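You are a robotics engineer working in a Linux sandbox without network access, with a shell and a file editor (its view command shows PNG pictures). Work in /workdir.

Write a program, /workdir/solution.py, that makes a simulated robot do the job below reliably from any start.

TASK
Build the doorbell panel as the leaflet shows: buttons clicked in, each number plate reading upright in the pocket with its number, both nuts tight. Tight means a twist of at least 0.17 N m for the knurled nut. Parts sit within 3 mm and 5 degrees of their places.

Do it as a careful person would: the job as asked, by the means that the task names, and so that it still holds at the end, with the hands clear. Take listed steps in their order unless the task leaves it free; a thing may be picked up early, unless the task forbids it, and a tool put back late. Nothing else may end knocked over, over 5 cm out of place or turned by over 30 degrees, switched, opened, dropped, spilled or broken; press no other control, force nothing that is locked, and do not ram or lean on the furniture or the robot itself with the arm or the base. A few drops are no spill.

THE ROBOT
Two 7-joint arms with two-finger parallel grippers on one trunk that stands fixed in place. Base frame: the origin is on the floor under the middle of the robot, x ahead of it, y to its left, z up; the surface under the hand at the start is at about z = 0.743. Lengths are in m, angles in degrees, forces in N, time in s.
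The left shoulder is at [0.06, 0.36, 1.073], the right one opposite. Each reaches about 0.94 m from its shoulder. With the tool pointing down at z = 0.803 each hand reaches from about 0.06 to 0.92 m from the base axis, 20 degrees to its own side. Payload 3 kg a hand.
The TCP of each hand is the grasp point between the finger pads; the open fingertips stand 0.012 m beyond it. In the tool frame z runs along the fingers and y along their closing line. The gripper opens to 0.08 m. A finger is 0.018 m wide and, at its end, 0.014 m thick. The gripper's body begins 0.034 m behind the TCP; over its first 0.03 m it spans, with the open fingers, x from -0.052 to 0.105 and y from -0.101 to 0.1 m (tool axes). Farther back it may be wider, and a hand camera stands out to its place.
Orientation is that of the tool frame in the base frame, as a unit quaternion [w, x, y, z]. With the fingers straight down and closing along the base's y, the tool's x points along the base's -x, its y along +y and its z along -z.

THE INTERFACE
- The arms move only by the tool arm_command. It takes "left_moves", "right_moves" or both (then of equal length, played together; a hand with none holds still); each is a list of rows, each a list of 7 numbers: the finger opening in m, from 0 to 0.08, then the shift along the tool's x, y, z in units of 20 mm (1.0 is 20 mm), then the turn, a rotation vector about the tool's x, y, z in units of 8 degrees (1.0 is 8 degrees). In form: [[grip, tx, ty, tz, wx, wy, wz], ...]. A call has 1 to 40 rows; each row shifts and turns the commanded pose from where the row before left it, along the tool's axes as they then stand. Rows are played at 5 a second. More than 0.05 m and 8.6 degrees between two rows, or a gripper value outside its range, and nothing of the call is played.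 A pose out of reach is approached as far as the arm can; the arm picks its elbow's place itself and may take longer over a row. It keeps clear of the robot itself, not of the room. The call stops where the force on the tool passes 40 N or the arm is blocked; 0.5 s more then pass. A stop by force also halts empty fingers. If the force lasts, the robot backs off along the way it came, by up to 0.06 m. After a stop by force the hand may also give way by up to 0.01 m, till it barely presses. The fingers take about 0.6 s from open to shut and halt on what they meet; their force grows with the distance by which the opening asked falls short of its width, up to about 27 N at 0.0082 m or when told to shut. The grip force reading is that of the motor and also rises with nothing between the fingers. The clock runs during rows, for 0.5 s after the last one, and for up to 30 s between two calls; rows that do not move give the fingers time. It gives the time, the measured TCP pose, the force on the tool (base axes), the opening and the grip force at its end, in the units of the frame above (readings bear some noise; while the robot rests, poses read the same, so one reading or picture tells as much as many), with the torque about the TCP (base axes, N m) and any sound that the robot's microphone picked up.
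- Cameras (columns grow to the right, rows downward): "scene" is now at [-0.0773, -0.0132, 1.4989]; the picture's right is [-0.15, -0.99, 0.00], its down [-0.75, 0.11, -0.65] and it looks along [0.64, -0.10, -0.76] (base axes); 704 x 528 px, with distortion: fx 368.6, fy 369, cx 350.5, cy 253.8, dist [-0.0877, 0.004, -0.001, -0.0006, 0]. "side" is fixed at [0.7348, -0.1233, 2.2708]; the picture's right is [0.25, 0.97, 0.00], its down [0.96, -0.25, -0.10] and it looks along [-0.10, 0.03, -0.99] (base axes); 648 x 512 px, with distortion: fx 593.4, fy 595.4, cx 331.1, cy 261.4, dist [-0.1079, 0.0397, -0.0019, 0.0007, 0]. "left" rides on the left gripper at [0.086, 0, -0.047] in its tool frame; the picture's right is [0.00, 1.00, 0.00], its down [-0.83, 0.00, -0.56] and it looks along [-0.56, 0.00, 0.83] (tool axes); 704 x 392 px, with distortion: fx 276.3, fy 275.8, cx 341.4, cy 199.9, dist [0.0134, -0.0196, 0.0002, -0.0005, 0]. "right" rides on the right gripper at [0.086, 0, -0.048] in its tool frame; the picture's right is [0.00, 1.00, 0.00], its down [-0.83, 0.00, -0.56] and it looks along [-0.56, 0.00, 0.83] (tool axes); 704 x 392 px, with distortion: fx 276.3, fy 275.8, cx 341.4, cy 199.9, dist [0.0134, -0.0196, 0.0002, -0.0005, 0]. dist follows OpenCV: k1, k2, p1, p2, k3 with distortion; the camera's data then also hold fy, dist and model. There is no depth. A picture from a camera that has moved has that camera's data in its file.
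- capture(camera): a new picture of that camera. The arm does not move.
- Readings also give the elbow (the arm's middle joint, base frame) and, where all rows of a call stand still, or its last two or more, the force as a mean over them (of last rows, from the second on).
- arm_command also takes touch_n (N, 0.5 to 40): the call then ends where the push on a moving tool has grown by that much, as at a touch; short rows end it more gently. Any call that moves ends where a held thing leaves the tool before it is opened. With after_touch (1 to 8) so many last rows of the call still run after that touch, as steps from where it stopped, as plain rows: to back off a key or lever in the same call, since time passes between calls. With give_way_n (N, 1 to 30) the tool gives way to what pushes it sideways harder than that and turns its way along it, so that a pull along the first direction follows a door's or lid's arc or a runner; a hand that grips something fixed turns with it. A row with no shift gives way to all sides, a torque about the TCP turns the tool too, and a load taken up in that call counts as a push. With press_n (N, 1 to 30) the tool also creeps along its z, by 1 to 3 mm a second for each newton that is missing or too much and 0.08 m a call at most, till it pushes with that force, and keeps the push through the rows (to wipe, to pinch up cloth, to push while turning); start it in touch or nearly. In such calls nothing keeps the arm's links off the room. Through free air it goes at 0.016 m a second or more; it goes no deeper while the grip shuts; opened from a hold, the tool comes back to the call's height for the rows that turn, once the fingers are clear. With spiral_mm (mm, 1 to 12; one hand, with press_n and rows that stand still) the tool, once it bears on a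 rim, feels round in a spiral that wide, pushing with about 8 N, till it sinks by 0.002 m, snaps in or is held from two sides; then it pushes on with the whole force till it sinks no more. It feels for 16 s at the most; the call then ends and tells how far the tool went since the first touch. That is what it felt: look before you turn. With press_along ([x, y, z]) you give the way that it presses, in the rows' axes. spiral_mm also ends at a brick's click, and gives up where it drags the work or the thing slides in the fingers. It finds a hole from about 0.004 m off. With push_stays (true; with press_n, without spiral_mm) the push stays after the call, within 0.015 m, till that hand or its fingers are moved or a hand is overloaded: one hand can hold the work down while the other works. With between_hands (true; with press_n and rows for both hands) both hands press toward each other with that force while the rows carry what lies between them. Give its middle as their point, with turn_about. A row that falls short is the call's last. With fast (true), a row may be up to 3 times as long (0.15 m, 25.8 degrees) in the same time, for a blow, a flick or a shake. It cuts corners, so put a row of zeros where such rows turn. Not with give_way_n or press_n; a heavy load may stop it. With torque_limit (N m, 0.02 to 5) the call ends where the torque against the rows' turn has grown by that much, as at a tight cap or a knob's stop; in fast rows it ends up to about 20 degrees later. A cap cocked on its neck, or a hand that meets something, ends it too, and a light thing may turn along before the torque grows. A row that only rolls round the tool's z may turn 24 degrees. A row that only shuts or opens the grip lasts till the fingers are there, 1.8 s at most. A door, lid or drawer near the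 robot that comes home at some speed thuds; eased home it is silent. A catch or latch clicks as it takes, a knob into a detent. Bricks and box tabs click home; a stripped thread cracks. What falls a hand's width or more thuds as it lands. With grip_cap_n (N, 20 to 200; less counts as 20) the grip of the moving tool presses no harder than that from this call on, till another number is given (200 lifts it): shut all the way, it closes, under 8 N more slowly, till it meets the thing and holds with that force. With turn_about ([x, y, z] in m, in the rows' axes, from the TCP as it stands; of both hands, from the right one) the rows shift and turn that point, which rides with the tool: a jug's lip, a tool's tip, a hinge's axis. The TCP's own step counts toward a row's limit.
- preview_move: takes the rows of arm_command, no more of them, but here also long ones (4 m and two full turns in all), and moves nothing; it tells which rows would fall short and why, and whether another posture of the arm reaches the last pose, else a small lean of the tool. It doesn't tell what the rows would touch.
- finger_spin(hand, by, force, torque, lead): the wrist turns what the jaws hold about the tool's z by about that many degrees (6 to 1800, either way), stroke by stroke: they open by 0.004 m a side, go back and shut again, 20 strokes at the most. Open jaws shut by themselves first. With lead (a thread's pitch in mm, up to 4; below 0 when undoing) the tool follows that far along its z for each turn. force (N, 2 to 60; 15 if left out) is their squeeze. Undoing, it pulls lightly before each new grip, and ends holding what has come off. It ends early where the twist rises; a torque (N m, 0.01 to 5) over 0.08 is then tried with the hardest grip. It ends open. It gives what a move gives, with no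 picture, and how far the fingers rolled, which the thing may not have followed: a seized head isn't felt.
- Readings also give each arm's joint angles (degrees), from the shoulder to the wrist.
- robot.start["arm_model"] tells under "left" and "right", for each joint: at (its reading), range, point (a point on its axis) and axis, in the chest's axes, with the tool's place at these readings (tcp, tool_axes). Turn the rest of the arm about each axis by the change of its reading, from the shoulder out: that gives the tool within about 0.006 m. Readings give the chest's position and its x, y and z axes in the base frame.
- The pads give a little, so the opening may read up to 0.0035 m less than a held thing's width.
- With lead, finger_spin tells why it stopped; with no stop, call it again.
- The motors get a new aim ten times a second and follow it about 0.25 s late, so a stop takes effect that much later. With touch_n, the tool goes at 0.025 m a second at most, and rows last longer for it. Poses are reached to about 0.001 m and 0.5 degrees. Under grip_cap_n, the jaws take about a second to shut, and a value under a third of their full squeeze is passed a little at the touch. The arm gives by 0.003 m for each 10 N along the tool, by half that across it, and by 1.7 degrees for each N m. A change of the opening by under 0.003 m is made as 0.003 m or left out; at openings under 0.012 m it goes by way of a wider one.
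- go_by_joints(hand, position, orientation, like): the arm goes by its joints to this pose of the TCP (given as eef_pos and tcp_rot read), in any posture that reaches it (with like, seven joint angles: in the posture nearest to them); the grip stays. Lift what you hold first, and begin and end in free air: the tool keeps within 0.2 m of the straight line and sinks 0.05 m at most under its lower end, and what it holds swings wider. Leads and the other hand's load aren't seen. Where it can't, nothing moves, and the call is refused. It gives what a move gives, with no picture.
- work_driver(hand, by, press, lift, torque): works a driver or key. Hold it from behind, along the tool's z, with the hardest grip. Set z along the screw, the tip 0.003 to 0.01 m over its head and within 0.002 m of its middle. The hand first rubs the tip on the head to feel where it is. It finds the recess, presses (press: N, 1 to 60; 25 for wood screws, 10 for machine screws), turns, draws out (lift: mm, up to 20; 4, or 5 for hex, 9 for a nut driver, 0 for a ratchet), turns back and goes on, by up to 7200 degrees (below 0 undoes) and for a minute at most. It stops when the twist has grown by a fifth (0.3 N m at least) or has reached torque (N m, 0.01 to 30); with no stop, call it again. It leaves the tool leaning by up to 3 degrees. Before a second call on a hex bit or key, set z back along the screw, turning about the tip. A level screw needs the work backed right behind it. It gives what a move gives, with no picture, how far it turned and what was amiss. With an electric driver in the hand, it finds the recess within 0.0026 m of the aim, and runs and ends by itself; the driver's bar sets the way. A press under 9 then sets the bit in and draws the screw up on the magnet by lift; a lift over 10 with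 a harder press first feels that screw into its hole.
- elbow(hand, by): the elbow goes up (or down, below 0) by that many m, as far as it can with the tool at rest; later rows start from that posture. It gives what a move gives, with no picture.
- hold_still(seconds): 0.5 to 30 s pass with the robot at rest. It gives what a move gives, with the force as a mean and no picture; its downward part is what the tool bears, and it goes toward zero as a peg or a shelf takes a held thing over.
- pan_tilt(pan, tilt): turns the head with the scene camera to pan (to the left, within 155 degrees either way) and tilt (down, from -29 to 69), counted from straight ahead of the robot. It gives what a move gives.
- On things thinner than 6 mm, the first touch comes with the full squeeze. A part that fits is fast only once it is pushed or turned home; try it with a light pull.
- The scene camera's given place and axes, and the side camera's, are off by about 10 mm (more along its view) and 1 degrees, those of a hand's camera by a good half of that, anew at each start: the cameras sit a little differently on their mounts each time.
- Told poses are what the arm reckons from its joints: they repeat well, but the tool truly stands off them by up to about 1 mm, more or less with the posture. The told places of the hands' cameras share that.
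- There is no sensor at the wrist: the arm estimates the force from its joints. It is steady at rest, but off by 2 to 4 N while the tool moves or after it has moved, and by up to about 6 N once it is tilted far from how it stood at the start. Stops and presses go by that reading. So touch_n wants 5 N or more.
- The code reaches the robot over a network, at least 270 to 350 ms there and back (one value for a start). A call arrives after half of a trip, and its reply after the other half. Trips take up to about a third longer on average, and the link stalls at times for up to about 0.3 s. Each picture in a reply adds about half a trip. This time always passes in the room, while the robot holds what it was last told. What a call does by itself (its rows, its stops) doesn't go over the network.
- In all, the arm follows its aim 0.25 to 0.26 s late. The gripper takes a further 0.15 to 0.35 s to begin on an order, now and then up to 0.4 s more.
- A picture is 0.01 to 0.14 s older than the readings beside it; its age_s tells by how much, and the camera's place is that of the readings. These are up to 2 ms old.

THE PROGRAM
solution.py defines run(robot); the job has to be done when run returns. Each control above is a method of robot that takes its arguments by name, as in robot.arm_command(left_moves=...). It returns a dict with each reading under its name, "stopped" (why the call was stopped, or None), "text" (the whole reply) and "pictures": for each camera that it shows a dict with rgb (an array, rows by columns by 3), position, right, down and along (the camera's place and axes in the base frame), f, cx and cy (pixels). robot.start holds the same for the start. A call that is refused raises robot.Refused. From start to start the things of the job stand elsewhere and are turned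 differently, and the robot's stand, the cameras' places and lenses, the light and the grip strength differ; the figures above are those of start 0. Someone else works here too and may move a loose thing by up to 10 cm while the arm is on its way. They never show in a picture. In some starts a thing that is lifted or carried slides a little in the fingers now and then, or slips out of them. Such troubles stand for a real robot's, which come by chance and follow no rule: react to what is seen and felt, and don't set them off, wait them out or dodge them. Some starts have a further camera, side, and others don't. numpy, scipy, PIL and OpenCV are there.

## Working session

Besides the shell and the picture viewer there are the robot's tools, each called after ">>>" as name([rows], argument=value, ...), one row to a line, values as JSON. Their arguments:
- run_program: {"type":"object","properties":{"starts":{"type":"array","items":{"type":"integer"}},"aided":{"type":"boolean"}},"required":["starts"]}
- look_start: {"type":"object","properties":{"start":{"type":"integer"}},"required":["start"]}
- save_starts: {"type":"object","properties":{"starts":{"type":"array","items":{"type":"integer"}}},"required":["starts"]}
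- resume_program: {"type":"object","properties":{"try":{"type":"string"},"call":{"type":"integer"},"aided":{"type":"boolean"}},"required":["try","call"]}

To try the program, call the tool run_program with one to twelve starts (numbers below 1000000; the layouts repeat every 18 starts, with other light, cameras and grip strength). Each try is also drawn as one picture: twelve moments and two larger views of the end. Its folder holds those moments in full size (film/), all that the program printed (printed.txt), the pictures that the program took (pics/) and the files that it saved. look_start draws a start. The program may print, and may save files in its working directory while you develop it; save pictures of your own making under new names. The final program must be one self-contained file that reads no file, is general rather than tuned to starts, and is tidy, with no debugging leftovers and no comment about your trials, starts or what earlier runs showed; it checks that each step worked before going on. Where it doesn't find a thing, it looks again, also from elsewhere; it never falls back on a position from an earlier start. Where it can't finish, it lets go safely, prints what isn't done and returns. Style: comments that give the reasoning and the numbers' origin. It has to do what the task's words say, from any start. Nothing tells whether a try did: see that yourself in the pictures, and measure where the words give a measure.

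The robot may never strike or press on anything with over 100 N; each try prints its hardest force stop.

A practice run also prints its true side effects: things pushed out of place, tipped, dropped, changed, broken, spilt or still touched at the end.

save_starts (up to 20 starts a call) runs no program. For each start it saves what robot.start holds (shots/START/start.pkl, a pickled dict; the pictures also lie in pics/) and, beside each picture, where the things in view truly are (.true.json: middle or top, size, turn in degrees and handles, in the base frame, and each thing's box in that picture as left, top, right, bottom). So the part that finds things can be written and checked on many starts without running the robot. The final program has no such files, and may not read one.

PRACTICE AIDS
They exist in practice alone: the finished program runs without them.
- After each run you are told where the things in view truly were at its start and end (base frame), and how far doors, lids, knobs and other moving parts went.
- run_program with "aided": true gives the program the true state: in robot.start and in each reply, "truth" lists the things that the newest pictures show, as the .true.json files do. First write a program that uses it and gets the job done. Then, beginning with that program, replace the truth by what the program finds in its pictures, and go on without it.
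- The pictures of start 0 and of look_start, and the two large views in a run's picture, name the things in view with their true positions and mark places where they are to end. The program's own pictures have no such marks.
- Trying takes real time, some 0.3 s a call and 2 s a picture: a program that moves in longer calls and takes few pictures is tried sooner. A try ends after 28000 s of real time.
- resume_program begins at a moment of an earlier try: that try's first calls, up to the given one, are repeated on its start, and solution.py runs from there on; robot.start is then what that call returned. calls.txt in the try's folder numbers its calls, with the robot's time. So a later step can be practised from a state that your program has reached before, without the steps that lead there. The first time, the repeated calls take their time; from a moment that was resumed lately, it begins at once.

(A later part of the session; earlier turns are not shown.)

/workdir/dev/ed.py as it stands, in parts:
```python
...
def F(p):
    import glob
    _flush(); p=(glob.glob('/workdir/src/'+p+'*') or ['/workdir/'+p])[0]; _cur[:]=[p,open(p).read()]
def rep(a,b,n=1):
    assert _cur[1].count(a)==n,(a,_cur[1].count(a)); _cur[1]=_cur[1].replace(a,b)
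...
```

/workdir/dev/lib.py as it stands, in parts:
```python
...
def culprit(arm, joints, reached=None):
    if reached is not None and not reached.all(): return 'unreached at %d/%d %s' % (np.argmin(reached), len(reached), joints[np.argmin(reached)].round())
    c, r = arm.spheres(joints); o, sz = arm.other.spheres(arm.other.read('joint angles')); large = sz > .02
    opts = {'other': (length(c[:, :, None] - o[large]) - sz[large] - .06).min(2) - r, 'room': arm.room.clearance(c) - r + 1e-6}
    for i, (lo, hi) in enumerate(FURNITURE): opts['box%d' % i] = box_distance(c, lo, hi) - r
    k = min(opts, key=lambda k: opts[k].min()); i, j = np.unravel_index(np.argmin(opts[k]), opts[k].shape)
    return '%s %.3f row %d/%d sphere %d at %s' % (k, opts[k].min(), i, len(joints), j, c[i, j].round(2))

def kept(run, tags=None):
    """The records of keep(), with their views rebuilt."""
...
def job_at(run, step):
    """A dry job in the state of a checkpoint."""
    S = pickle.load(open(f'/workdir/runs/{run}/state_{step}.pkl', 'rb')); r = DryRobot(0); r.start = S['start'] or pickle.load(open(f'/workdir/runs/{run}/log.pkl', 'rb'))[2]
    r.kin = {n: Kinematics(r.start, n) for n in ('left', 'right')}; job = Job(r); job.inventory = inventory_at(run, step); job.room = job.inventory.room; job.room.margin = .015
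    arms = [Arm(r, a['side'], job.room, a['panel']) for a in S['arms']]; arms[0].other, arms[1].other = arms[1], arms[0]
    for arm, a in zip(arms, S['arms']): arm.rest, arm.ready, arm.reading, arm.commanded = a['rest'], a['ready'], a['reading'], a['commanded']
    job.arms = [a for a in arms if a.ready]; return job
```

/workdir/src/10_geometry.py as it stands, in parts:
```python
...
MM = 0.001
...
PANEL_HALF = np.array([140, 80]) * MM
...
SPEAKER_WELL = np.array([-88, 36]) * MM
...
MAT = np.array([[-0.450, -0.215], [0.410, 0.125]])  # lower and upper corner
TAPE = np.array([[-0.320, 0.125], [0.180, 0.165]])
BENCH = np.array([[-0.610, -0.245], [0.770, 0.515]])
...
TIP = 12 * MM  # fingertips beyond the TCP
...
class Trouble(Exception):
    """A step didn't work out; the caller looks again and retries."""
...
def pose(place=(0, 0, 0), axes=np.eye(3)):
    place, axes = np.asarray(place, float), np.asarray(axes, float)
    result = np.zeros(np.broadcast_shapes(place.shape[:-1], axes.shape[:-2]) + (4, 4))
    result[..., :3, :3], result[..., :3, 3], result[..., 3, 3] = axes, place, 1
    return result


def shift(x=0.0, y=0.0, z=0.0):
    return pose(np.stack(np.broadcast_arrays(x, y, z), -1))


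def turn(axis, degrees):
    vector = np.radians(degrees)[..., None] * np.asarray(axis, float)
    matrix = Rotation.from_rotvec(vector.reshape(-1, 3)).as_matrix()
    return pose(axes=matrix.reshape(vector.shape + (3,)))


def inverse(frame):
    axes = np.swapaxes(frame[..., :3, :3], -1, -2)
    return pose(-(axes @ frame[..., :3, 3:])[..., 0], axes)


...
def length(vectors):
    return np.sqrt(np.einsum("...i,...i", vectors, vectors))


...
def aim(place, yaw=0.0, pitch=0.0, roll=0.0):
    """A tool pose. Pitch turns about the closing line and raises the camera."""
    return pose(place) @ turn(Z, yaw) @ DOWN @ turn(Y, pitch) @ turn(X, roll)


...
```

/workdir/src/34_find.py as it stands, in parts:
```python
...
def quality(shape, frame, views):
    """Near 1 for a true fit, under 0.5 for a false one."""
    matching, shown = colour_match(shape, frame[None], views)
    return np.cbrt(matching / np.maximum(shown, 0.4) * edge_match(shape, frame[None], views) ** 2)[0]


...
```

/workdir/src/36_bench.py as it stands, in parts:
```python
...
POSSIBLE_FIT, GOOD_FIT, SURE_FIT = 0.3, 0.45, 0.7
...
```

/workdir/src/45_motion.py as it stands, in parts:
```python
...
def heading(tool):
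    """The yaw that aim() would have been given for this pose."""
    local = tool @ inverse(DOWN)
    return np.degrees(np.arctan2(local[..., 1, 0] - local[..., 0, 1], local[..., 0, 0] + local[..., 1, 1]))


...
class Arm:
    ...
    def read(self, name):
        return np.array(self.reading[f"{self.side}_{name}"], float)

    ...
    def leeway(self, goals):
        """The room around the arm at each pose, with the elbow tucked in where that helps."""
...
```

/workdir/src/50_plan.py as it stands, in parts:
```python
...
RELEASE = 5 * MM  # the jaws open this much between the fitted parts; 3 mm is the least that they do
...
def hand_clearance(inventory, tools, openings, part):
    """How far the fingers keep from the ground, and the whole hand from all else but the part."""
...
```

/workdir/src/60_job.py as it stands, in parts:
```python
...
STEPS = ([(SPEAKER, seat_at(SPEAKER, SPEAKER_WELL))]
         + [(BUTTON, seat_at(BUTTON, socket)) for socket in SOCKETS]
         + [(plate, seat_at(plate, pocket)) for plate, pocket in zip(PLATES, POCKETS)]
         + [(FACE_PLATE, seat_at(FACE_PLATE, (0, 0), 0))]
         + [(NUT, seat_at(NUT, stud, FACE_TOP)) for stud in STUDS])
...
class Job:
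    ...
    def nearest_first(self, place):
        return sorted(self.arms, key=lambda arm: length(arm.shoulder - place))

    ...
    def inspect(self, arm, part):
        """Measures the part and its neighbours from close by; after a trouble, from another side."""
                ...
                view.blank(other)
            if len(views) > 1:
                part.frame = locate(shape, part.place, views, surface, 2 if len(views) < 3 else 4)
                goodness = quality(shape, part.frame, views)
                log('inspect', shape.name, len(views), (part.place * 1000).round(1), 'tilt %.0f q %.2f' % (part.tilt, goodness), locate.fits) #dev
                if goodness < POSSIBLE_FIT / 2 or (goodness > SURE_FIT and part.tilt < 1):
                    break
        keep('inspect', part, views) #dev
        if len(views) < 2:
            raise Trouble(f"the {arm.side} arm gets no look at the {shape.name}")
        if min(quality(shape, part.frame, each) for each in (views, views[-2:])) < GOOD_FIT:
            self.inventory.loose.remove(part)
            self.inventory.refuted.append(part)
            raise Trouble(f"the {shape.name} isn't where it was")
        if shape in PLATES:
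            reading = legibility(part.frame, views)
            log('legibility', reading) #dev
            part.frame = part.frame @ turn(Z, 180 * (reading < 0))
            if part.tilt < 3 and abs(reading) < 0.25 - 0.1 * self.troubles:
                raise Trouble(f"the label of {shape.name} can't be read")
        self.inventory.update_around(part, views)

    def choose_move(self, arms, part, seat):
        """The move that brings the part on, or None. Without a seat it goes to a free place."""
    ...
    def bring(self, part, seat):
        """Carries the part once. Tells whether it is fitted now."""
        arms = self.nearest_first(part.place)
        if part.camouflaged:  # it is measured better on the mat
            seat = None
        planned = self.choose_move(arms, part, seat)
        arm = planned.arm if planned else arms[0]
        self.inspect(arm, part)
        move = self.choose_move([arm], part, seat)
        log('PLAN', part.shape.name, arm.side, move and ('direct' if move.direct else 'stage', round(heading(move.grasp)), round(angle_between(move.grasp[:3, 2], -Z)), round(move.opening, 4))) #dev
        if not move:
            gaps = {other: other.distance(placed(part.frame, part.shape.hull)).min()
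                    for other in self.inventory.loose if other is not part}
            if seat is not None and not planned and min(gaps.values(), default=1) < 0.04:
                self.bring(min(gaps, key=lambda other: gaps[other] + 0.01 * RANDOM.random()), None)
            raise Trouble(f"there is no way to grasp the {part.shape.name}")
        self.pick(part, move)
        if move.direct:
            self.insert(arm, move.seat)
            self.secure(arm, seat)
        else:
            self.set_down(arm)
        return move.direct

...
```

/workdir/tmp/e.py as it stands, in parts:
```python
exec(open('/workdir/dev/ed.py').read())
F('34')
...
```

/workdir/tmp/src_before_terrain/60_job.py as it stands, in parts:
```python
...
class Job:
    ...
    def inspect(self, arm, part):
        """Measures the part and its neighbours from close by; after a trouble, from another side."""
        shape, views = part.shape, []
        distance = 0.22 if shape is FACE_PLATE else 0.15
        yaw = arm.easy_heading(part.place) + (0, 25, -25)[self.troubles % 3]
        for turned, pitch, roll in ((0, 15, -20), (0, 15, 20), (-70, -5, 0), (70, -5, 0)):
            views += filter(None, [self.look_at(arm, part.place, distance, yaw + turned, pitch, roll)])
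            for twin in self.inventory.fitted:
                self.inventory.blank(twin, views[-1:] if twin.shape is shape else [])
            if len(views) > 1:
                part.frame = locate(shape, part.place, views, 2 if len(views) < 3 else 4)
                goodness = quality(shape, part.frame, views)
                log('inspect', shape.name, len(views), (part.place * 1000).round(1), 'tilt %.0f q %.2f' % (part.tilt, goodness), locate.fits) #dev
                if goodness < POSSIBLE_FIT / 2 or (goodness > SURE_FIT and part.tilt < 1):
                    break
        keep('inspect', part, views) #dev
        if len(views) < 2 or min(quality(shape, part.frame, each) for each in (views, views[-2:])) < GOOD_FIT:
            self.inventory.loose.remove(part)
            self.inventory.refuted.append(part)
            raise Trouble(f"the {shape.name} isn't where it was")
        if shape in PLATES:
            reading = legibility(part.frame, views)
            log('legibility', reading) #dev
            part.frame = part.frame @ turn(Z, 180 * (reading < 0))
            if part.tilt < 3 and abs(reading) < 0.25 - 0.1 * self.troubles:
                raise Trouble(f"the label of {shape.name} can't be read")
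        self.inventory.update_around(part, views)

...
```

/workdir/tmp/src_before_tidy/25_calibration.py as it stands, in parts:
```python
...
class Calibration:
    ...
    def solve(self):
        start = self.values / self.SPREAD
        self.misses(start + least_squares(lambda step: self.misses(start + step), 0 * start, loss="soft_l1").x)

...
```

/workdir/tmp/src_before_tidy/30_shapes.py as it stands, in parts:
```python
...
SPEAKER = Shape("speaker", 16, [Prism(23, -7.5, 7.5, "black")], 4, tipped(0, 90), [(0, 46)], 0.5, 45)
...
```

```bash
cd /workdir && cat src/40_arm.py src/36_bench.py
```

```text
# ======================================================================================
# The room and the arms
# ======================================================================================

# Furniture as boxes (low corner, high corner). The walls and the letter boxes (with their
# knobs) stand 8 mm and more proud of where the pictures put them.
FURNITURE = [
    ((*BENCH[0], BENCH_Z - 0.06), (*BENCH[1], BENCH_Z)),
    ((*MAT[0], BENCH_Z - 0.01), (*MAT[1], MAT_Z)),
    ((*-PANEL_HALF, MAT_Z - 0.01), (*PANEL_HALF, 0.0)),
    ((0.410, 0.200, BENCH_Z), (0.610, 0.450, BENCH_Z + 0.04)),  # two cloths
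    ((-0.480, 0.320, BENCH_Z), (-0.180, 0.515, BENCH_Z + 0.08)),
    ((0.558, -0.348, 0.135), (1.0, 0.230, 0.750)),  # letter boxes
    ((0.546, 0.045, 0.180), (1.0, 0.090, 0.620)),  # their two columns of knobs
    ((0.546, -0.222, 0.180), (1.0, -0.177, 0.620)),
    ((0.740, -2.0, -1.0), (1.5, 1.0, 2.0)),  # right wall
    ((-1.5, -2.0, -1.0), (-0.610, 1.0, 2.0)),  # left wall
    ((-1.5, -2.0, -1.0), (-0.585, -0.290, 2.0)),  # its door frame
    ((-1.5, -0.600, 0.200), (-0.540, -0.360, 0.360)),  # the door's handle
    ((-1.5, -0.290, 0.420), (-0.570, 0.100, 0.800)),  # switches on the left wall
    ((-1.0, 0.180, 0.580), (1.0, 1.0, 2.0)),  # shelf
] + [((*stud - 3 * MM, -0.01), (*stud + 3 * MM, STUD_TOP)) for stud in STUDS]

LEAFLET_SIZE = np.array([0.400, 0.290])
LEAFLET_LEAN = 20  # back from upright


class Room:
    """What the arms must keep clear of, apart from the parts."""

    def __init__(self):
        # Till it has been seen, the leaflet is taken to fill all the space behind the tape.
        self.leaflet = None
        self.margin = 60 * MM  # for travel: till the panel is measured closely, the walls may be 45 mm off

    def clearance(self, points):
        nearest = np.full(points.shape[:-1], 1.0)
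        flat = points.reshape(-1, 3)
        first, last = flat.min(0, initial=9) - 0.15, flat.max(0, initial=-9) + 0.15
        for low, high in FURNITURE:
            if np.all(last > low) and np.all(first < high):
                nearest = np.minimum(nearest, box_distance(points, low, high))
        width, height = LEAFLET_SIZE
        frame, half = self.leaflet, width / 2 + 10 * MM
        if frame is None:
            frame, half = shift(y=TAPE[1, 1]) @ turn(X, -LEAFLET_LEAN), 0.35
        local = placed(inverse(frame), points)
        return np.minimum(nearest, box_distance(local, (-half, -8 * MM, -0.05),
                                                (half, 0.15, height + 10 * MM)))


def finger_points(gap):
    """Points (tool frame) on the pads and the lower stems, close enough to catch a stud."""
    x, y, z = grid(np.linspace(-1, 1, 4) * FINGER_HALF_WIDTH,
                   np.linspace(0.1 * MM, FINGER_THICKNESS, 3), [TIP, 3 * MM, -6 * MM])
    stem_x, back = grid(np.linspace(-1, 1, 3) * 10 * MM, [0.4, 1.0])
    x, z = np.r_[x, stem_x], np.r_[z, -6 * MM - 22 * MM * back]
    y = np.r_[y, 16 * MM + 12 * MM * back] + gap / 2
    return np.r_[np.c_[x, y, z], np.c_[x, -y, z]]


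def hand_spheres():
    """Spheres (x, y, z, radius in the tool frame) that cover gripper, camera and wrist."""
    body = [(x, y, z, 0.014) for x in (-0.020, 0.020) for y in np.linspace(-0.09, 0.09, 9)
            for z in (-0.046, -0.072, -0.098)]
    bulge = [(-0.043, y, -0.043, 0.012) for y in np.linspace(-0.09, 0.09, 7)]
    camera = [(x, y, z, 0.012) for x in (0.075, 0.095) for y in (-0.014, 0.014)
              for z in (-0.043, -0.066)] + [(0.060, 0, -0.085, 0.018)]
    wrist = [(0, 0, z, 0.050) for z in (-0.135, -0.170, -0.207, -0.245)]
    return np.array(body + bulge + camera + wrist + [(-0.060, 0, -0.125, 0.032)])


HAND_SPHERES = hand_spheres()
STRAIGHT_ELBOW = 27  # the fourth joint's reading at full reach


class Kinematics:
    """One arm's joints, after the robot's own description of them. Base frame."""

    def __init__(self, start, side):
        model = start["arm_model"][side]
        chest = pose(start["chest position"], np.array(start["chest axes"]).T)
        self.at, self.limits = np.array(model["at"]), np.array(model["range"]) + [4, -4]
        self.limits[3, 0] = STRAIGHT_ELBOW + 3
        self.points = placed(chest, model["point"])
        self.axes = unit(rotated(chest, model["axis"]))
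        tool_axes = Rotation.from_matrix(np.array(model["tool_axes"]).T).as_matrix()
        self.tool = chest @ pose(model["tcp"], tool_axes)
        self.twists = np.zeros((7, 4, 4))
        self.twists[:, :3, :3] = np.cross(np.eye(3), self.axes[:, None])
        self.twists[:, :3, 3] = np.cross(self.points, self.axes)
        # Spheres on the links: the joint they follow, the centre, the radius. The forearm
        # meets the wrist 0.08 m to one side; both sides are covered.
        upper, elbow, wrist = self.points[2], self.points[3], self.points[4]
        inward = self.axes[5] * (1 if side == "right" else -1)
        self.links = ([(2, upper, 0.07), (4, wrist, 0.058), (4, wrist + 0.08 * inward, 0.055)]
                      + [(3, elbow + s * self.axes[3], 0.065) for s in (-0.055, 0.055)]
                      + [(4, wrist + s * (elbow - wrist) + 0.04 * inward, 0.075) for s in (0.3, 0.6)])

    def chain(self, joints):
        """How each link has moved from the described posture: 7 poses for each posture."""
        angles = np.radians(joints - self.at)[..., None, None]
        steps = np.eye(4) + np.sin(angles) * self.twists + (1 - np.cos(angles)) * (self.twists @ self.twists)
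        for i in range(1, 7):
            steps[..., i, :, :] = steps[..., i - 1, :, :] @ steps[..., i, :, :]
        return steps

    def forward(self, joints):
        """The tool's pose and its Jacobian (6 x 7, for radians)."""
        chain = self.chain(joints)
        tool = chain[..., 6, :, :] @ self.tool
        axes = np.einsum("...jab,jb->...ja", chain[..., :3, :3], self.axes)
        points = np.einsum("...jab,jb->...ja", chain[..., :3, :3], self.points) + chain[..., :3, 3]
        levers = np.cross(axes, tool[..., None, :3, 3] - points)
        return tool, np.swapaxes(np.concatenate([levers, axes], -1), -1, -2)

    def approach(self, joints, goals, moving, rounds):
        """Damped Newton steps of some joints toward the goals: the joints, and which got there."""
        joints = joints.copy()
        for _ in range(rounds):
            tool, jacobian = self.forward(joints)
            spin = 0.5 * np.cross(tool[:, :3, :3], goals[:, :3, :3], axis=1).sum(2)
            error = np.concatenate([goals[:, :3, 3] - tool[:, :3, 3], spin], 1)
            across = np.swapaxes(jacobian[:, :, moving], 1, 2)
            normal = across @ jacobian[:, :, moving] + 1e-4 * np.eye(len(moving))
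            step = np.degrees(np.linalg.solve(normal, across @ error[..., None])[..., 0])
            joints[:, moving] += step / np.maximum(1, np.abs(step).max(1, keepdims=True) / 25)
        return joints, length(error) < 1e-3

    def slack(self, joints):
        """How far the joints stay inside their working range."""
        return np.minimum(joints - self.limits[:, 0], self.limits[:, 1] - joints).min(-1)

    def solve(self, goals, tuck=0.0):
        """Joint angles for a stack of tool poses, and which of them are in reach.

        The third joint is set by tuck: at zero the elbow is up, else it leans to one side.
        """
        out = goals[:, :3, 3] - 0.2 * goals[:, :3, 2] - self.points[0]
        joints = np.tile([0.0, 10, -tuck, 115, 0, 55, 0], (len(goals), 1))
        joints[:, 0] = np.degrees(np.arctan2(out[:, 1], out[:, 0])) * self.axes[0, 2] + tuck
        local = inverse(self.forward(joints)[0]) @ goals
        roll = np.arctan2(local[:, 1, 0] - local[:, 0, 1], local[:, 0, 0] + local[:, 1, 1])
        joints[:, 6] = np.degrees(roll) * np.sign(self.axes[6] @ self.tool[:3, 2])
        joints, there = self.approach(joints, goals, [0, 1, 3, 4, 5, 6], 14)
        middle = self.limits.mean(1)
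        joints = middle + wrapped(joints - middle)
        # Straight moves of the tool get neither to a flipped wrist nor out of a tightly folded elbow.
        return joints, there & (self.slack(joints) > 3) & (np.abs(joints[:, 4]) < 85) & (joints[:, 3] < 164)

    def follow(self, joints, poses):
        """The joint angles along a path, and where it is in reach.

        The robot moves its joints as little as it can, so its posture depends on the way.
        """
        postures, there = [joints[None]], []
        for goal in poses:
            posture, reached = self.approach(postures[-1], goal[None], list(range(7)), 4)
            postures.append(posture)
            there.append(reached[0] and self.slack(posture[0]) > min(0, self.slack(joints) - 6))
        return np.concatenate(postures[1:]), np.array(there)

    def spheres(self, joints):
        """Centres and radii of spheres that cover the arm and the hand without its fingers."""
        chain = self.chain(joints)
        links = [placed(chain[..., joint, :, :], centre[None]) for joint, centre, _ in self.links]
        hand = placed(chain[..., 6, :, :] @ self.tool, HAND_SPHERES[:, :3])
        return (np.concatenate(links + [hand], -2),
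                np.r_[[radius for _, _, radius in self.links], HAND_SPHERES[:, 3]])


# ======================================================================================
# Keeping track of the parts
# ======================================================================================

BLEND_IN = SPEAKER, NUT  # the one has the back panel's colour, the other the face plate's


class Part:
    def __init__(self, shape, frame):
        self.shape, self.frame = shape, frame
        self.held = None  # its pose in the frame of the tool that grasped it
        self.troubles = self.carries = 0
        self.failed_grasps = []  # where it lies now

    @property
    def place(self):
        return self.frame[:3, 3]

    @property
    def tilt(self):
        return angle_between(self.frame[:3, 2], Z)

    @property
    def level(self):
        """Whether it lies as it can on level ground."""
        return landing(self.shape, self.frame)[1] < 1

    @property
    def camouflaged(self):
        return self.shape in BLEND_IN and inside(self.place, [-PANEL_HALF, PANEL_HALF])

    def distance(self, points):
        return self.shape.distance(placed(inverse(self.frame), points))


# The kit, the most distinct kinds first: what is found is blanked out for the kinds after it.
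KIT = {FACE_PLATE: 1, **{plate: 1 for plate in PLATES}, SPEAKER: 1, BUTTON: 8, NUT: 2}
# Values of quality(): worth a closer look, good enough to grasp, and in need of no further picture.
POSSIBLE_FIT, GOOD_FIT, SURE_FIT = 0.3, 0.45, 0.7


class Inventory:
    """Where the parts are: loose on the bench, or fitted to the panel."""

    def __init__(self, room):
        self.room, self.loose, self.fitted = room, [], []
        self.refuted = []  # finds that a closer look didn't bear out
        self.panel = np.eye(4)  # it lies loose on the mat, and a push from the side shifts it

    def move_panel(self, frame):
        for part in self.fitted:
            part.frame = frame @ inverse(self.panel) @ part.frame
        self.panel = frame

    def missing(self, shape):
        return KIT[shape] - sum(part.shape is shape for part in self.loose + self.fitted)

    def from_parts(self, points, skip=None, horizon=0.06):
        """Distance of each point from all parts but one, up to the horizon."""
        nearest = np.full(points.shape[:-1], horizon)
        for part in self.loose + self.fitted:
            near = length(points - part.place) < part.shape.radius + horizon
            if part is not skip and near.any():
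                nearest[near] = np.minimum(nearest[near], part.distance(points[near]))
        return nearest

    def clearance(self, points, skip=None):
        return np.minimum(self.room.clearance(points), self.from_parts(points, skip))

    def surface(self, points, skip=None):
        """The height of what a thing would lie on at each point: the ground or an upright part."""
        heights = ground_height(points)
        for part in self.loose + self.fitted:
            near = length(points[..., :2] - part.place[:2]) < part.shape.radius
            if part is not skip and part.tilt < 3 and near.any():
                tops = part.place[2] + part.shape.relief(placed(inverse(part.frame), points[near]))
                heights[near] = np.maximum(heights[near], tops)
        return heights

    def search(self, views, corners):
        """Looks between the corners for all parts that aren't accounted for."""
        raster = plane(np.maximum(corners[0], BENCH[0] + 8 * MM), np.minimum(corners[1], BENCH[1]), 3 * MM)
        raster[..., 2] = self.surface(raster) + 8 * MM
        for view, part in itertools.product(views, self.loose + self.fitted):
            view.blank(part)
        for shape in filter(self.missing, KIT if views else []):
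            places = [place for place in likely_places(shape, views, raster)
                      if self.clearance(place[None])[0] > 0 and best_views(views, place)]
            fits = []
            for place in places[:self.missing(shape) + 3]:
                frame = locate(shape, place, best_views(views, place), self.surface)
                doubt = sum(part.shape is shape and part.distance(frame[None, :3, 3])[0] < 10 * MM
                            for part in self.refuted)
                fits.append((quality(shape, frame, best_views(views, place)) - 0.2 * doubt, Part(shape, frame)))
                if sum(goodness > SURE_FIT for goodness, _ in fits) == KIT[shape]:
                    break
            for goodness, part in sorted(fits, key=lambda fit: -fit[0]):
                part.quality = goodness #dev
                log('  find', shape.name, (part.place * 1000).round(), 'tilt %.0f q %.2f' % (part.tilt, goodness), 'need', self.missing(shape), 'free', self.clearance(part.place[None])[0] > 3 * MM) #dev
                free = self.room.clearance(part.place) > 0 and self.from_parts(part.place[None]) > 3 * MM
                if goodness > POSSIBLE_FIT and self.missing(shape) and free:
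                    self.loose.append(part)
                    for view in views:
                        view.blank(part)

    def update_around(self, target, views):
        """Forgets the neighbours of a part that are gone, and looks for newcomers."""
        for part in list(self.loose):
            if part is not target and length(part.place - target.place) < 0.1 + part.shape.radius:
                matching, shown = colour_match(part.shape, part.frame[None], views[-2:])
                if (shown > 0.5 and matching < -0.15 * shown) or target.distance(part.place[None]) < 0:
                    log('gone', part.shape.name, part.place, matching, shown) #dev
                    self.loose.remove(part)
        if any(map(self.missing, KIT)):
            self.search(views, [target.place[:2] - 0.1, target.place[:2] + 0.1])
```

```bash
cd /workdir && cat dev/seg.sh; grep -n "=== STEP\|PLAN\|leaflet\|calibrated\|panel " runs/038_start402/trace.txt | head -30 | cut -c1-220; grep -n "=== STEP 1[789]" runs/038_start412/trace.txt; tail -25 runs/038_start412/trace.txt | cut -c1-200
```

```text
#!/bin/bash
# seg.sh run from to [width]: a stretch of a trace, shortened
awk -v a=$2 -v b=$3 '/^\[/{n=substr($1,2)+0} n>=a && n<=b' /workdir/runs/$1/trace.txt | sed -E "s/arm_command//; s/'[a-z]*_moves': //; s/ +/ /g; s/; the commanded pose (is now the measured one|now lies.*got)//; s/the force on the tool changed by as much as was asked/touch/; s/ \((left|right) hand\)//; s/'hand': //" | ( [ -z "$Q" ] && sed -E "s/q \[[^]]*\]//" || cat ) | cut -c1-${4:-200}
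1:[0 0s] panel 0.7338631749153137
15:[25 49s] calibrated left 12 [  6.1612 -15.7194  -7.0286   0.5752   0.1909 -25.1278  -4.1982   0.7727  -8.2303   5.2278   7.5369  -2.5878]
18:[29 56s] leaflet [ 0.0673  0.1855  1.     -0.0067]
32:[54 103s] calibrated right 12 [ -0.0799   0.4602  -0.1495  -0.3888   0.2519   1.6599  -0.8836   0.9899 -10.9301  -2.312   -6.0016   7.6934]
69:[79 139s] === STEP 0 speaker
74:[84 158s] PLAN speaker right ('stage', 39, 0, np.float64(0.06))
89:[98 188s] PLAN speaker right ('stage', 36, 0, np.float64(0.06))
104:[112 217s] PLAN speaker right ('stage', 37, 0, np.float64(0.06))
119:[126 244s] PLAN speaker right ('stage', 34, 0, np.float64(0.06))
134:[140 272s] PLAN speaker right ('stage', 26, 0, np.float64(0.06))
149:[154 299s] PLAN speaker right ('stage', 30, 0, np.float64(0.06))
164:[168 326s] PLAN speaker right ('stage', 38, 0, np.float64(0.06))
179:[182 356s] PLAN speaker right ('stage', 23, 0, np.float64(0.06))
194:[196 385s] PLAN speaker right ('stage', 24, 0, np.float64(0.06))
209:[210 414s] PLAN speaker right ('stage', 26, 0, np.float64(0.06))
227:[227 446s] PLAN speaker right ('stage', 31, 0, np.float64(0.06))
242:[241 474s] PLAN speaker right ('stage', 38, 0, np.float64(0.06))
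257:[255 504s] PLAN speaker right ('stage', 24, 0, np.float64(0.06))
272:[269 532s] PLAN speaker right ('stage', 31, 0, np.float64(0.06))
287:[283 561s] PLAN speaker right ('stage', 30, 0, np.float64(0.06))
302:[297 588s] PLAN speaker right ('stage', 26, 0, np.float64(0.06))
317:[311 615s] PLAN speaker right ('stage', 36, 0, np.float64(0.06))
332:[325 643s] PLAN speaker right ('stage', 25, 0, np.float64(0.06))
674:[579 1273s] === STEP 17 face plate
701:[603 1323s] === STEP 18 nut
766:[658 1578s] === STEP 19 nut
[650 1564s]     arm_command {'touch_n': 8, 'left_moves': 9} [0.6222, 0.2141, 0.8167] F [-0.1, -1.1, -0.1] gap 0.0133 0.0 q [14, 29, 1, 120, -1, 30, 46] | {'stopped in row 7 (left hand)': "the force on
[650 1564s] top 8 [0.5414 0.0579 0.997 ] None
[651 1566s]     arm_command {'left_moves': 5} [0.6222, 0.2144, 0.8307] F [0.4, -0.8, 0.3] gap 0.0133 0.0 q [14, 27, 1, 121, -1, 32, 46] | 
[652 1568s]     arm_command {'left_moves': 1} [0.6221, 0.2146, 0.8306] F [0.3, -0.8, 0.3] gap 0.0344 0.0 q [14, 27, 1, 121, -1, 32, 46] | 
[653 1570s]     arm_command {'touch_n': 10, 'left_moves': 5} [0.622, 0.2143, 0.8088] F [-0.3, -0.2, 0.0] gap 0.0344 0.1 q [13, 30, 1, 120, -1, 30, 45] | 
[654 1572s]     arm_command {'left_moves': 1} [0.6217, 0.2147, 0.8088] F [-3.2, 1.5, 1.0] gap 0.0241 29.0 q [13, 30, 1, 120, -1, 30, 45] | 
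[655 1574s]     arm_command {'torque_limit': 0.27, 'left_moves': 20} [0.622, 0.2147, 0.8088] F [-1.1, -1.1, 0.4] gap 0.0232 28.9 q [11, 30, 4, 120, -3, 30, 33] | {'stopped in row 5 (left hand)': 'the 
[655 1574s] TWIST stopped in row 5 (left hand): the torque grew by the amount asked; the commanded pose is now the measured one -14.41259404808473
[656 1575s]     arm_command {'left_moves': 2} [0.6223, 0.2147, 0.8088] F [0.5, -0.3, 0.4] gap 0.0236 28.9 q [9, 30, 5, 120, -5, 31, 27] | 
[656 1575s] STANDS True -21.563907573953884
[657 1576s]     arm_command {'left_moves': 1} [0.6223, 0.2146, 0.8088] F [0.8, -0.6, 1.4] gap 0.0344 0.1 q [9, 30, 5, 120, -5, 31, 26] | 
[658 1578s]     arm_command {'left_moves': 4} [0.6219, 0.2146, 0.8287] F [0.6, 0.5, 0.3] gap 0.0344 0.0 q [9, 27, 5, 120, -4, 33, 26] | 
[658 1578s] === STEP 19 nut
[658 1578s] TROUBLE the left arm gets no look at the nut
[658 1578s] TROUBLE the left arm gets no look at the nut
[658 1578s] TROUBLE the left arm gets no look at the nut
[658 1578s] TROUBLE the left arm gets no look at the nut
[658 1578s] TROUBLE the left arm gets no look at the nut
[658 1578s] TROUBLE the left arm gets no look at the nut
[658 1578s] TROUBLE the left arm gets no look at the nut
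[658 1578s] TROUBLE the left arm gets no look at the nut
[658 1578s] TROUBLE the left arm gets no look at the nut
[659 1604s]     arm_command {'left_moves': 7} [0.7077, 0.104, 0.9149] F [-0.7, 0.3, -0.6] gap 0.0799 0.0 q [13, 45, 10, 73, 0, 76, 26] | 
[661 1607s]     arm_command {'left_moves': 6} [0.6386, 0.0974, 0.9156] F [0.0, 0.2, 1.4] gap 0.0799 0.0 q [23, 22, 2, 118, -18, 28, 44] | 
[663 1611s]     arm_command {'left_moves': 13} [0.381, 0.4763, 1.0233] F [0.4, 0.5, -0.3] gap 0.0799 0.1 q [-4, -35, -16, 158, -11, 57, 9] | 
```

```bash
cd /workdir && cat > /tmp/d1.py <<'E'
exec(open('/workdir/dev/lib.py').read())
job = job_at('038_start402', 0)
inv = job.inventory
sp = [p for p in inv.loose if p.shape is SPEAKER][0]
print(sp.place, job.room.leaflet, SPEAKER_WELL, PANEL_HALF)
seat = STEPS[0][1]
for arm in job.arms:
    print(arm.side, arm.shoulder, 'dist', length((seat[:3,3]-arm.shoulder)[:2]))
    held = inverse(aim((0,0,0), 0) @ shift(z=SPEAKER.depth - TIP)) @ pose(-np.array(SPEAKER.handle))
    tools = seat @ turn(Z, np.arange(0, 360, 15)) @ inverse(held)
    g, o = hand_clearance(inv, tools, SPEAKER.sides[0][1]*MM + RELEASE - MM, sp)
    lw = arm.leeway(tools)
    for t, a, b, c in zip(tools, g, o, lw):
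        j, r = arm.kinematics.solve(arm.panel @ t[None])
        print('  %5.0f ground %.1f others %.1f leeway %.1f' % (heading(t), a*1000, b*1000, c*1000), culprit(arm, j, r))
job = job_at('038_start412', 19)
for p in job.inventory.loose: print(p.shape.name, p.place, p.tilt)
for a in job.arms: print(a.side, a.shoulder)
E
python3 /tmp/d1.py; grep -n "find nut\|inspect nut\|gone" runs/038_start412/trace.txt | cut -c1-160
```

```text
[ 0.3   -0.089 -0.022] [[ 1.     0.006  0.002  0.067]
 [-0.007  0.94   0.342  0.185]
 [ 0.    -0.342  0.94  -0.039]
 [ 0.     0.     0.     1.   ]] [-0.088  0.036] [0.14 0.08]
left [-0.395 -0.595  0.298] dist 0.7019956905058312
      0 ground 1.5 others 9.0 leeway 26.7 box14 0.027 row 0/1 sphere 70 at [-0.1  -0.04  0.06]
     15 ground 1.5 others 9.0 leeway 37.1 box14 0.037 row 0/1 sphere 70 at [-0.08 -0.04  0.06]
     30 ground 1.5 others 9.0 leeway 33.8 box14 0.034 row 0/1 sphere 55 at [-0.14 -0.02  0.06]
     45 ground 1.5 others 9.0 leeway 27.0 box14 0.027 row 0/1 sphere 55 at [-0.12 -0.03  0.06]
     60 ground 1.5 others 9.0 leeway 26.5 box14 0.026 row 0/1 sphere 58 at [-0.12 -0.05  0.06]
     75 ground 1.5 others 9.0 leeway 26.7 box14 0.027 row 0/1 sphere 31 at [-0.13 -0.05  0.06]
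     90 ground 1.5 others 9.0 leeway -1000.0 unreached at 0/1 [ 21.  49.   0.  88.  -0.  43. 116.]
    105 ground 1.5 others 9.0 leeway -1000.0 unreached at 0/1 [ 21.  49.   0.  88.  -0.  43. 131.]
    120 ground 1.5 others 9.0 leeway -1000.0 unreached at 0/1 [  21.   49.    0.   88.   -0.   43. -214.]
    135 ground 1.5 others 9.0 leeway 33.9 box14 0.034 row 0/1 sphere 65 at [-0.1  -0.02  0.06]
    150 ground 1.5 others 9.0 leeway 39.4 box14 0.039 row 0/1 sphere 64 at [-0.11 -0.    0.06]
    165 ground 1.5 others 9.0 leeway 38.7 box14 0.039 row 0/1 sphere 64 at [-0.1  -0.01  0.06]
    180 ground 1.5 others 9.0 leeway 35.2 box14 0.035 row 0/1 sphere 63 at [-0.12 -0.01  0.06]
   -165 ground 1.5 others 9.0 leeway 30.2 box14 0.030 row 0/1 sphere 62 at [-0.13 -0.02  0.06]
   -150 ground 1.5 others 9.0 leeway 25.0 box14 0.025 row 0/1 sphere 62 at [-0.12 -0.03  0.06]
   -135 ground 1.5 others 9.0 leeway 27.0 box14 0.027 row 0/1 sphere 10 at [-0.12 -0.03  0.06]
   -120 ground 1.5 others 9.0 leeway 26.5 box14 0.026 row 0/1 sphere 7 at [-0.12 -0.05  0.06]
   -105 ground 1.5 others 9.0 leeway 26.7 box14 0.027 row 0/1 sphere 34 at [-0.13 -0.05  0.06]
    -90 ground 1.5 others 9.0 leeway 26.5 box14 0.026 row 0/1 sphere 37 at [-0.11 -0.03  0.06]
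    -75 ground 1.5 others 9.0 leeway 32.9 box14 0.033 row 0/1 sphere 37 at [-0.09 -0.03  0.06]
    -60 ground 1.5 others 9.0 leeway 38.0 box14 0.038 row 0/1 sphere 68 at [-0.15 -0.01  0.06]
    -45 ground 1.5 others 9.0 leeway 27.2 box14 0.027 row 0/1 sphere 68 at [-0.13 -0.03  0.06]
    -30 ground 1.5 others 9.0 leeway 24.6 box14 0.025 row 0/1 sphere 68 at [-0.11 -0.04  0.06]
    -15 ground 1.5 others 9.0 leeway 24.7 box14 0.025 row 0/1 sphere 70 at [-0.12 -0.03  0.06]
right [ 0.322 -0.653  0.298] dist 0.8013759862990534
      0 ground 1.5 others 9.0 leeway 2.8 box14 0.027 row 0/1 sphere 70 at [-0.1  -0.04  0.06]
     15 ground 1.5 others 9.0 leeway 2.8 box14 0.037 row 0/1 sphere 70 at [-0.08 -0.04  0.06]
     30 ground 1.5 others 9.0 leeway 2.8 box14 0.034 row 0/1 sphere 55 at [-0.14 -0.02  0.06]
     45 ground 1.5 others 9.0 leeway 2.8 box14 0.027 row 0/1 sphere 55 at [-0.12 -0.03  0.06]
     60 ground 1.5 others 9.0 leeway 2.8 box14 0.026 row 0/1 sphere 58 at [-0.12 -0.05  0.06]
     75 ground 1.5 others 9.0 leeway 2.8 box14 0.027 row 0/1 sphere 31 at [-0.13 -0.05  0.06]
     90 ground 1.5 others 9.0 leeway 2.8 box14 0.026 row 0/1 sphere 28 at [-0.11 -0.03  0.06]
    105 ground 1.5 others 9.0 leeway 2.8 box14 0.025 row 0/1 sphere 66 at [-0.11 -0.03  0.06]
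    120 ground 1.5 others 9.0 leeway 2.8 box14 0.030 row 0/1 sphere 66 at [-0.1  -0.04  0.06]
    135 ground 1.5 others 9.0 leeway 2.8 box14 0.034 row 0/1 sphere 65 at [-0.1  -0.02  0.06]
    150 ground 1.5 others 9.0 leeway 2.8 box14 0.039 row 0/1 sphere 64 at [-0.11 -0.    0.06]
    165 ground 1.5 others 9.0 leeway 2.8 box14 0.039 row 0/1 sphere 64 at [-0.1  -0.01  0.06]
    180 ground 1.5 others 9.0 leeway 2.8 box14 0.035 row 0/1 sphere 63 at [-0.12 -0.01  0.06]
   -165 ground 1.5 others 9.0 leeway 2.8 box14 0.030 row 0/1 sphere 62 at [-0.13 -0.02  0.06]
   -150 ground 1.5 others 9.0 leeway 2.8 box14 0.025 row 0/1 sphere 62 at [-0.12 -0.03  0.06]
   -135 ground 1.5 others 9.0 leeway 2.8 box14 0.027 row 0/1 sphere 10 at [-0.12 -0.03  0.06]
   -120 ground 1.5 others 9.0 leeway -1000.0 unreached at 0/1 [  35.   77.    0.   35.    0.   68. -209.]
   -105 ground 1.5 others 9.0 leeway -1000.0 unreached at 0/1 [  35.   77.    0.   35.    0.   68. -224.]
    -90 ground 1.5 others 9.0 leeway -1000.0 unreached at 0/1 [ 35.  77.   0.  35.   0.  68. 121.]
    -75 ground 1.5 others 9.0 leeway 2.8 box14 0.033 row 0/1 sphere 37 at [-0.09 -0.03  0.06]
    -60 ground 1.5 others 9.0 leeway 2.8 box14 0.038 row 0/1 sphere 68 at [-0.15 -0.01  0.06]
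    -45 ground 1.5 others 9.0 leeway 2.8 box14 0.027 row 0/1 sphere 68 at [-0.13 -0.03  0.06]
    -30 ground 1.5 others 9.0 leeway 2.8 box14 0.025 row 0/1 sphere 68 at [-0.11 -0.04  0.06]
    -15 ground 1.5 others 9.0 leeway 2.8 box14 0.025 row 0/1 sphere 70 at [-0.12 -0.03  0.06]
nut [-0.083  0.472 -0.027] 89.99999804848835
left [-0.31  -0.587  0.288]
right [ 0.407 -0.649  0.288]
68:[79 144s]   find nut [ 323. -192.  -22.] tilt 0 q 0.81 need 2 free True
69:[79 144s]   find nut [-83. 472. -27.] tilt 90 q 0.43 need 1 free True
70:[79 144s]   find nut [ 421. -171.  -31.] tilt 180 q 0.33 need 0 free True
71:[79 144s]   find nut [180. 348. -31.] tilt 180 q 0.32 need 0 free False
72:[79 144s]   find nut [  80. -216.  -20.] tilt 38 q 0.05 need 0 free True
705:[608 1335s] inspect nut 2 [ 322.9 -192.1  -22. ] tilt 0 q 0.88 [(1.1, 43), (1.02, 43), (1.44, 0), (1.42, 8)]
721:[623 1367s] inspect nut 2 [  20.1 -145.2  -21.9] tilt 0 q 0.88 [(1.45, 0), (1.12, 180), (1.21, 43), (1.44, 4)]
```

```bash
cd /workdir && cat > /tmp/d2.py <<'E'
exec(open('/workdir/dev/lib.py').read())
job = job_at('038_start402', 0)
inv = job.inventory
sp = [p for p in inv.loose if p.shape is SPEAKER][0]
seat = STEPS[0][1]
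for r in kept('038_start402', ['down', 'inspect'])[:7]:
    sp.frame = r['frame']; sp.carries = 1
    arms = job.nearest_first(sp.place)
    m = job.choose_move(arms, sp, seat)
    print(r['tag'], sp.place*1000, 'tilt %.2f' % sp.tilt, [a.side for a in arms], m.arm.side, m.direct, (m.grasp[:3,3]-sp.place)*1000)
print(MAT, BENCH, TAPE)
E
python3 /tmp/d2.py; cat dev/t_monte.py
```

```text
inspect [299.859 -88.799 -22.34 ] tilt 0.00 ['right', 'left'] left True [-2.305 -1.013 14.622]
down [  19.132 -169.494  -22.436] tilt 0.10 ['right', 'left'] right True [ 0.014  0.008 11.5  ]
inspect [  19.253 -169.631  -22.455] tilt 0.00 ['right', 'left'] left True [-0.   0.  11.5]
down [  20.037 -145.711  -22.346] tilt 0.32 ['right', 'left'] right True [-0.06  -0.021 11.5  ]
inspect [  19.64  -145.902  -22.427] tilt 0.00 ['right', 'left'] left True [-0.   0.  11.5]
down [  19.731 -170.372  -22.139] tilt 0.16 ['right', 'left'] right True [ 0.002  0.001 11.5  ]
inspect [  19.473 -170.307  -22.368] tilt 0.00 ['right', 'left'] left True [-0.   0.  11.5]
[[-0.45  -0.215]
 [ 0.41   0.125]] [[-0.61  -0.245]
 [ 0.77   0.515]] [[-0.32   0.125]
 [ 0.18   0.165]]
"""Dry runs of set-up and planner on random stands and layouts: t_monte.py first count [-v]."""
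exec(open('/workdir/dev/lib.py').read())
import traceback
V='-v' in sys.argv
LAY,PANELS=pickle.load(open('/workdir/tmp/layouts.pkl','rb'))
EVENTS=[]
def log(*a):
    if V: print(*a)
    if os.environ.get('HOOK') and str(a[0]).startswith(os.environ.get('ON','TROUBLE')): exec(open(os.environ['HOOK']).read(),globals()); os._exit(0)
    if str(a[0]).startswith(('NOWAY','TROUBLE')): EVENTS.append(' '.join(map(str,a)))
Arm.look=lambda a: 'view'
def _add(c,view): c.panel=TRUE[0]; c.sightings.append(1); return True
Calibration.add=_add; Inventory.search=lambda *a: None; TRUE=[None,None]
def find_leaflet(v): return TRUE[1]
class Noisy(DryRobot):
    worst=(1,'')
    def arm_command(s,**k):
        n='left' if 'left_moves' in k else 'right'; K=s.kin[n]; st=s.state=dict(s.state)
        T=pose(st[n+'_eef_pos'],Rotation.from_quat(np.roll(st[n+'_tcp_rot'],-1)).as_matrix()); path=[]
        for r in np.array(k[n+'_moves']):
            assert length(r[1:4])<=2.5 and length(r[4:])*8<=8.6,r
            T=T@pose(r[1:4]*.02,Rotation.from_rotvec(np.radians(r[4:]*8)).as_matrix()); s.t+=.2; path.append(T)
        s.t+=.8; T=path[-1]=nudged(T,G.normal(size=6)*[.0003,.0003,.0003,.002,.002,.002])
        q0=np.array(st[n+'_joint angles']); q=K.follow(q0,np.array(path))[0]
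        c,r=K.spheres(q); c=placed(inverse(TRUE[0]),c); d=s.room.clearance(c)-r
        if d.min()<s.worst[0] and d.min()<d[0].min(): i,j=np.unravel_index(d.argmin(),d.shape); s.worst=(d.min(),'%s sphere %d at %s t%.0f'%(n,j,c[i,j].round(2),s.t))
        m='left' if n=='right' else 'right'; a,ra=K.spheres(q); b,rb=s.kin[m].spheres(np.array(st[m+'_joint angles']))
        s.gap=min(getattr(s,'gap',1),(length(a[:,:,None]-b)-ra[:,None]-rb).min())
        null=np.linalg.svd(K.forward(q[-1])[1])[2][-1]; q=K.follow(q[-1]+null*G.normal()*.05*np.abs(q[-1]-q0)[:6].max(),T[None])[0][-1]
        st[n+'_eef_pos']=T[:3,3]; st[n+'_tcp_rot']=np.roll(Rotation.from_matrix(T[:3,:3]).as_quat(),1); st[n+'_joint angles']=q
        st[n+'_finger_gap']=max(k[n+'_moves'][0][0],.02)
        return st
class Dry(Job):
    def find_panel(s): return nudged(TRUE[0],G.normal(size=6)*[.012,.012,.007,0,0,.03])
    def inspect(s,arm,part):
        yaw=arm.easy_heading(part.place)+(0,25,-25)[s.troubles%3]; n=0
        for t,p,r in ((0,15,-20),(0,15,20),(-70,-5,0),(70,-5,0)):
            if n<2: n+=bool(s.look_at(arm,part.place,.22 if part.shape is FACE_PLATE else .15,yaw+t,p,r))
        if n<2: raise Trouble('no view')
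    def pick(s,part,move):
        arm=move.arm; arm.grip=move.opening; part.failed_grasps.append(move.grasp); arm.travel(move.grasp@shift(z=-APPROACH),move.grasp); part.failed_grasps.pop(); arm.glide(move.grasp)
        part.held=squared(part.shape,inverse(arm.tool)@part.frame); s.inventory.loose.remove(part); arm.part=part; arm.rise(.02)
    def set_down(s,arm):
        part=arm.part; Job.set_down(s,arm); tilt,fall=landing(part.shape,part.frame)
        axis=unit(np.cross(Z,part.frame[:3,2])); part.frame=lowered(part.shape,nudged(part.frame,np.r_[0,0,0,axis*np.radians(tilt-part.tilt)]))
    def measure_slip(s,arm): pass
    def track_panel(s,arm): [s.look_at(arm,*l) for l in PANEL_LOOKS]; s.pusher=None
    def hunt(s,shape,near,rounds): pass
    def press_home(s,arm,*a): arm.rise(.01); return True
    def tighten(s,arm,part,seat):
        f=arm.easy_heading(seat[:3,3])+45; arm.go(aim(seat[:3,3]+.035*Z,f),aim(seat[:3,3]+TIP*Z,f)); return True
def layout(room):
    parts=[Part(FACE_PLATE,lowered(FACE_PLATE,shift(-.307,-.105)))]
    for sh in [SPEAKER,*PLATES,NUT,NUT]+[BUTTON]*8:
        while True:
            x,y=(G.uniform(-.52,-.19),G.uniform(-.06,.16)) if sh is BUTTON else (G.uniform(.19,.48),G.uniform(-.19,.13))
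            if G.random()<.1: x,y=np.array([x,y])+G.normal(size=2)*.05
            f=lowered(sh,shift(x,y)@turn(Z,G.uniform(0,360))@sh.rests[G.integers(len(sh.rests)) if G.random()<.15 and sh is not SPEAKER else 0])
            h=placed(f,sh.hull)
            if np.ptp(ground_height(h))==0 and ground_height(h)[0]<-.02 and inside(h,BENCH,-.01).all() and room.clearance(h+.012*Z).min()>.008 and all(p.distance(h).min()>.012 for p in parts): break
        parts.append(Part(sh,f))
    return parts
first,count=[int(a) for a in sys.argv[1:3]]
for seed in range(first,first+count):
    G=np.random.default_rng(seed); RANDOM=np.random.default_rng(0); t=time.time(); r=Noisy(G.choice(sorted(PANELS)))
    yaw=G.uniform(-8,8); mid=np.array([G.uniform(-.08,.11),G.uniform(-.70,-.45)])
    if G.random()<.08: yaw=G.choice([-1,1])*G.uniform(20,45); mid=np.array([-np.sign(yaw)*.08,G.uniform(-.72,-.6)])
    if seed>=1000: yaw=G.uniform(-8,8); mid=np.array([G.uniform(-.1,-.05) if seed%3 else G.uniform(.08,.12),G.uniform(-.70,-.45)])
    TRUE[0]=inverse(shift(*mid,-G.uniform(.772,.79))@turn(Z,90+yaw)@shift(-.06)); TRUE[1]=LAY[G.integers(18)]['leaflet']
    real=None
    if seed>=2000:
        real=(list(range(18))+[23,31,40])[(seed-2000)%21]; real=sorted(PANELS)[(seed-4000)%len(PANELS)] if seed>=4000 else real; r=Noisy(real); TRUE[0]=PANELS[real]; TRUE[1]=LAY[real%18]['leaflet']; mid=np.array([real,0]); yaw=0
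    r.room=Room(); r.room.leaflet=TRUE[1]; job=Dry(r); out=[]; EVENTS.clear()
    try:
        job.set_up(); job.inventory.loose=layout(r.room) if real is None or seed>=3000 else [Part({s.name:s for s in KIT}[a],f) for a,f in LAY[real%18]['parts']]; out.append('arms %d, setup events %d'%(len(job.arms),len(EVENTS)))
        for shape,seat in STEPS if seed<4000 else []:
            EVENTS.clear(); log('STEP'+shape.name)
            try: job.fit(shape,seat); out+=['%s: %d troubles'%(shape.name,job.troubles)]*(job.troubles>0)
            except Trouble as e:
                held=[a for a in job.arms if a.part]
                p=held[0].part if held else max([p for p in job.inventory.loose if p.shape is shape],key=lambda p:p.troubles+p.carries)
                out.append('\n    FAILED %s: %s tilt %.0f yaw %.0f carries %d'%(e,(p.place*1000).round(),p.tilt,np.degrees(np.arctan2(p.frame[1,0],p.frame[0,0])),p.carries))
                out+=['\n      '+x[:230] for x in EVENTS if 'NOWAY' in x][-1:]
                if held: held[0].part=None
                else: job.inventory.loose.remove(p)
                job.inventory.fitted.append(Part(shape,seat))
                if str(out).count('FAILED')>1: break
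        job.finish()
    except Exception as e: out.append('\n    CRASH '+(str(e) if isinstance(e,Trouble) else traceback.format_exc()[-500:]))
    print(seed,mid.round(2),'yaw %.0f'%yaw,'cpu %.0f'%(time.time()-t),'ARMS %.3f'%r.gap if r.gap<.035 else '','worst %.3f %s'%r.worst if r.worst[0]<.002 else '','; '.join(out),flush=True)
```

```bash
cd /workdir && cat dev/ed.py && cat > /tmp/e1.py <<'E'
exec(open('/workdir/dev/ed.py').read())
F('60')
rep('''        planned = self.choose_move(arms, part, seat)
        arm = planned.arm if planned else arms[0]
        self.inspect(arm, part)
        move = self.choose_move([arm], part, seat)
''','''        for _ in range(2):  # at the end of one arm's reach, the closer look may show that it takes the other
            planned = self.choose_move(arms, part, seat)
            arm = planned.arm if planned else arms[0]
            self.inspect(arm, part)
            move = self.choose_move([arm], part, seat)
            if (move and move.direct) or not (planned and planned.direct):
                break
''')
rep('''        if len(views) < 2:
            raise Trouble(f"the {arm.side} arm gets no look at the {shape.name}")
        if min(quality(shape, part.frame, each) for each in (views, views[-2:])) < GOOD_FIT:
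''','''        if len(views) < 2 or min(quality(shape, part.frame, each) for each in (views, views[-2:])) < GOOD_FIT:
''')
rep('''isn't where it was")''','''isn't seen where it was")''')
E
python3 /tmp/e1.py; ls runs/038_start412/ runs/038_start412/film
```

```text
"""Small editing helpers: F(path) opens, rep(a,b) replaces, cut(a,b,new) replaces from a up to b."""
import atexit
_cur=[None,None]
def _flush():
    if _cur[0]: open(_cur[0],'w').write(_cur[1])
atexit.register(_flush)
def F(p):
    import glob
    _flush(); p=(glob.glob('/workdir/src/'+p+'*') or ['/workdir/'+p])[0]; _cur[:]=[p,open(p).read()]
def rep(a,b,n=1):
    assert _cur[1].count(a)==n,(a,_cur[1].count(a)); _cur[1]=_cur[1].replace(a,b)
def cut(a,b,new):
    s=_cur[1]; i=s.index(a); j=s.index(b,i) if b else len(s); _cur[1]=s[:i]+new+s[j:]
runs/038_start412/:
calls.txt
film
film.png
keep.pkl
log.pkl
pics
printed.txt
solution.py
state_0.pkl
state_1.pkl
state_10.pkl
state_11.pkl
state_12.pkl
state_13.pkl
state_14.pkl
state_15.pkl
state_16.pkl
state_17.pkl
state_18.pkl
state_19.pkl
state_2.pkl
state_3.pkl
state_4.pkl
state_5.pkl
state_6.pkl
state_7.pkl
state_8.pkl
state_9.pkl
trace.txt

runs/038_start412/film:
00_0s.png
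01_54s.png
02_89s.png
03_162s.png
04_232s.png
05_367s.png
06_508s.png
07_752s.png
08_884s.png
09_1095s.png
10_1287s.png
11_1611s.png
```

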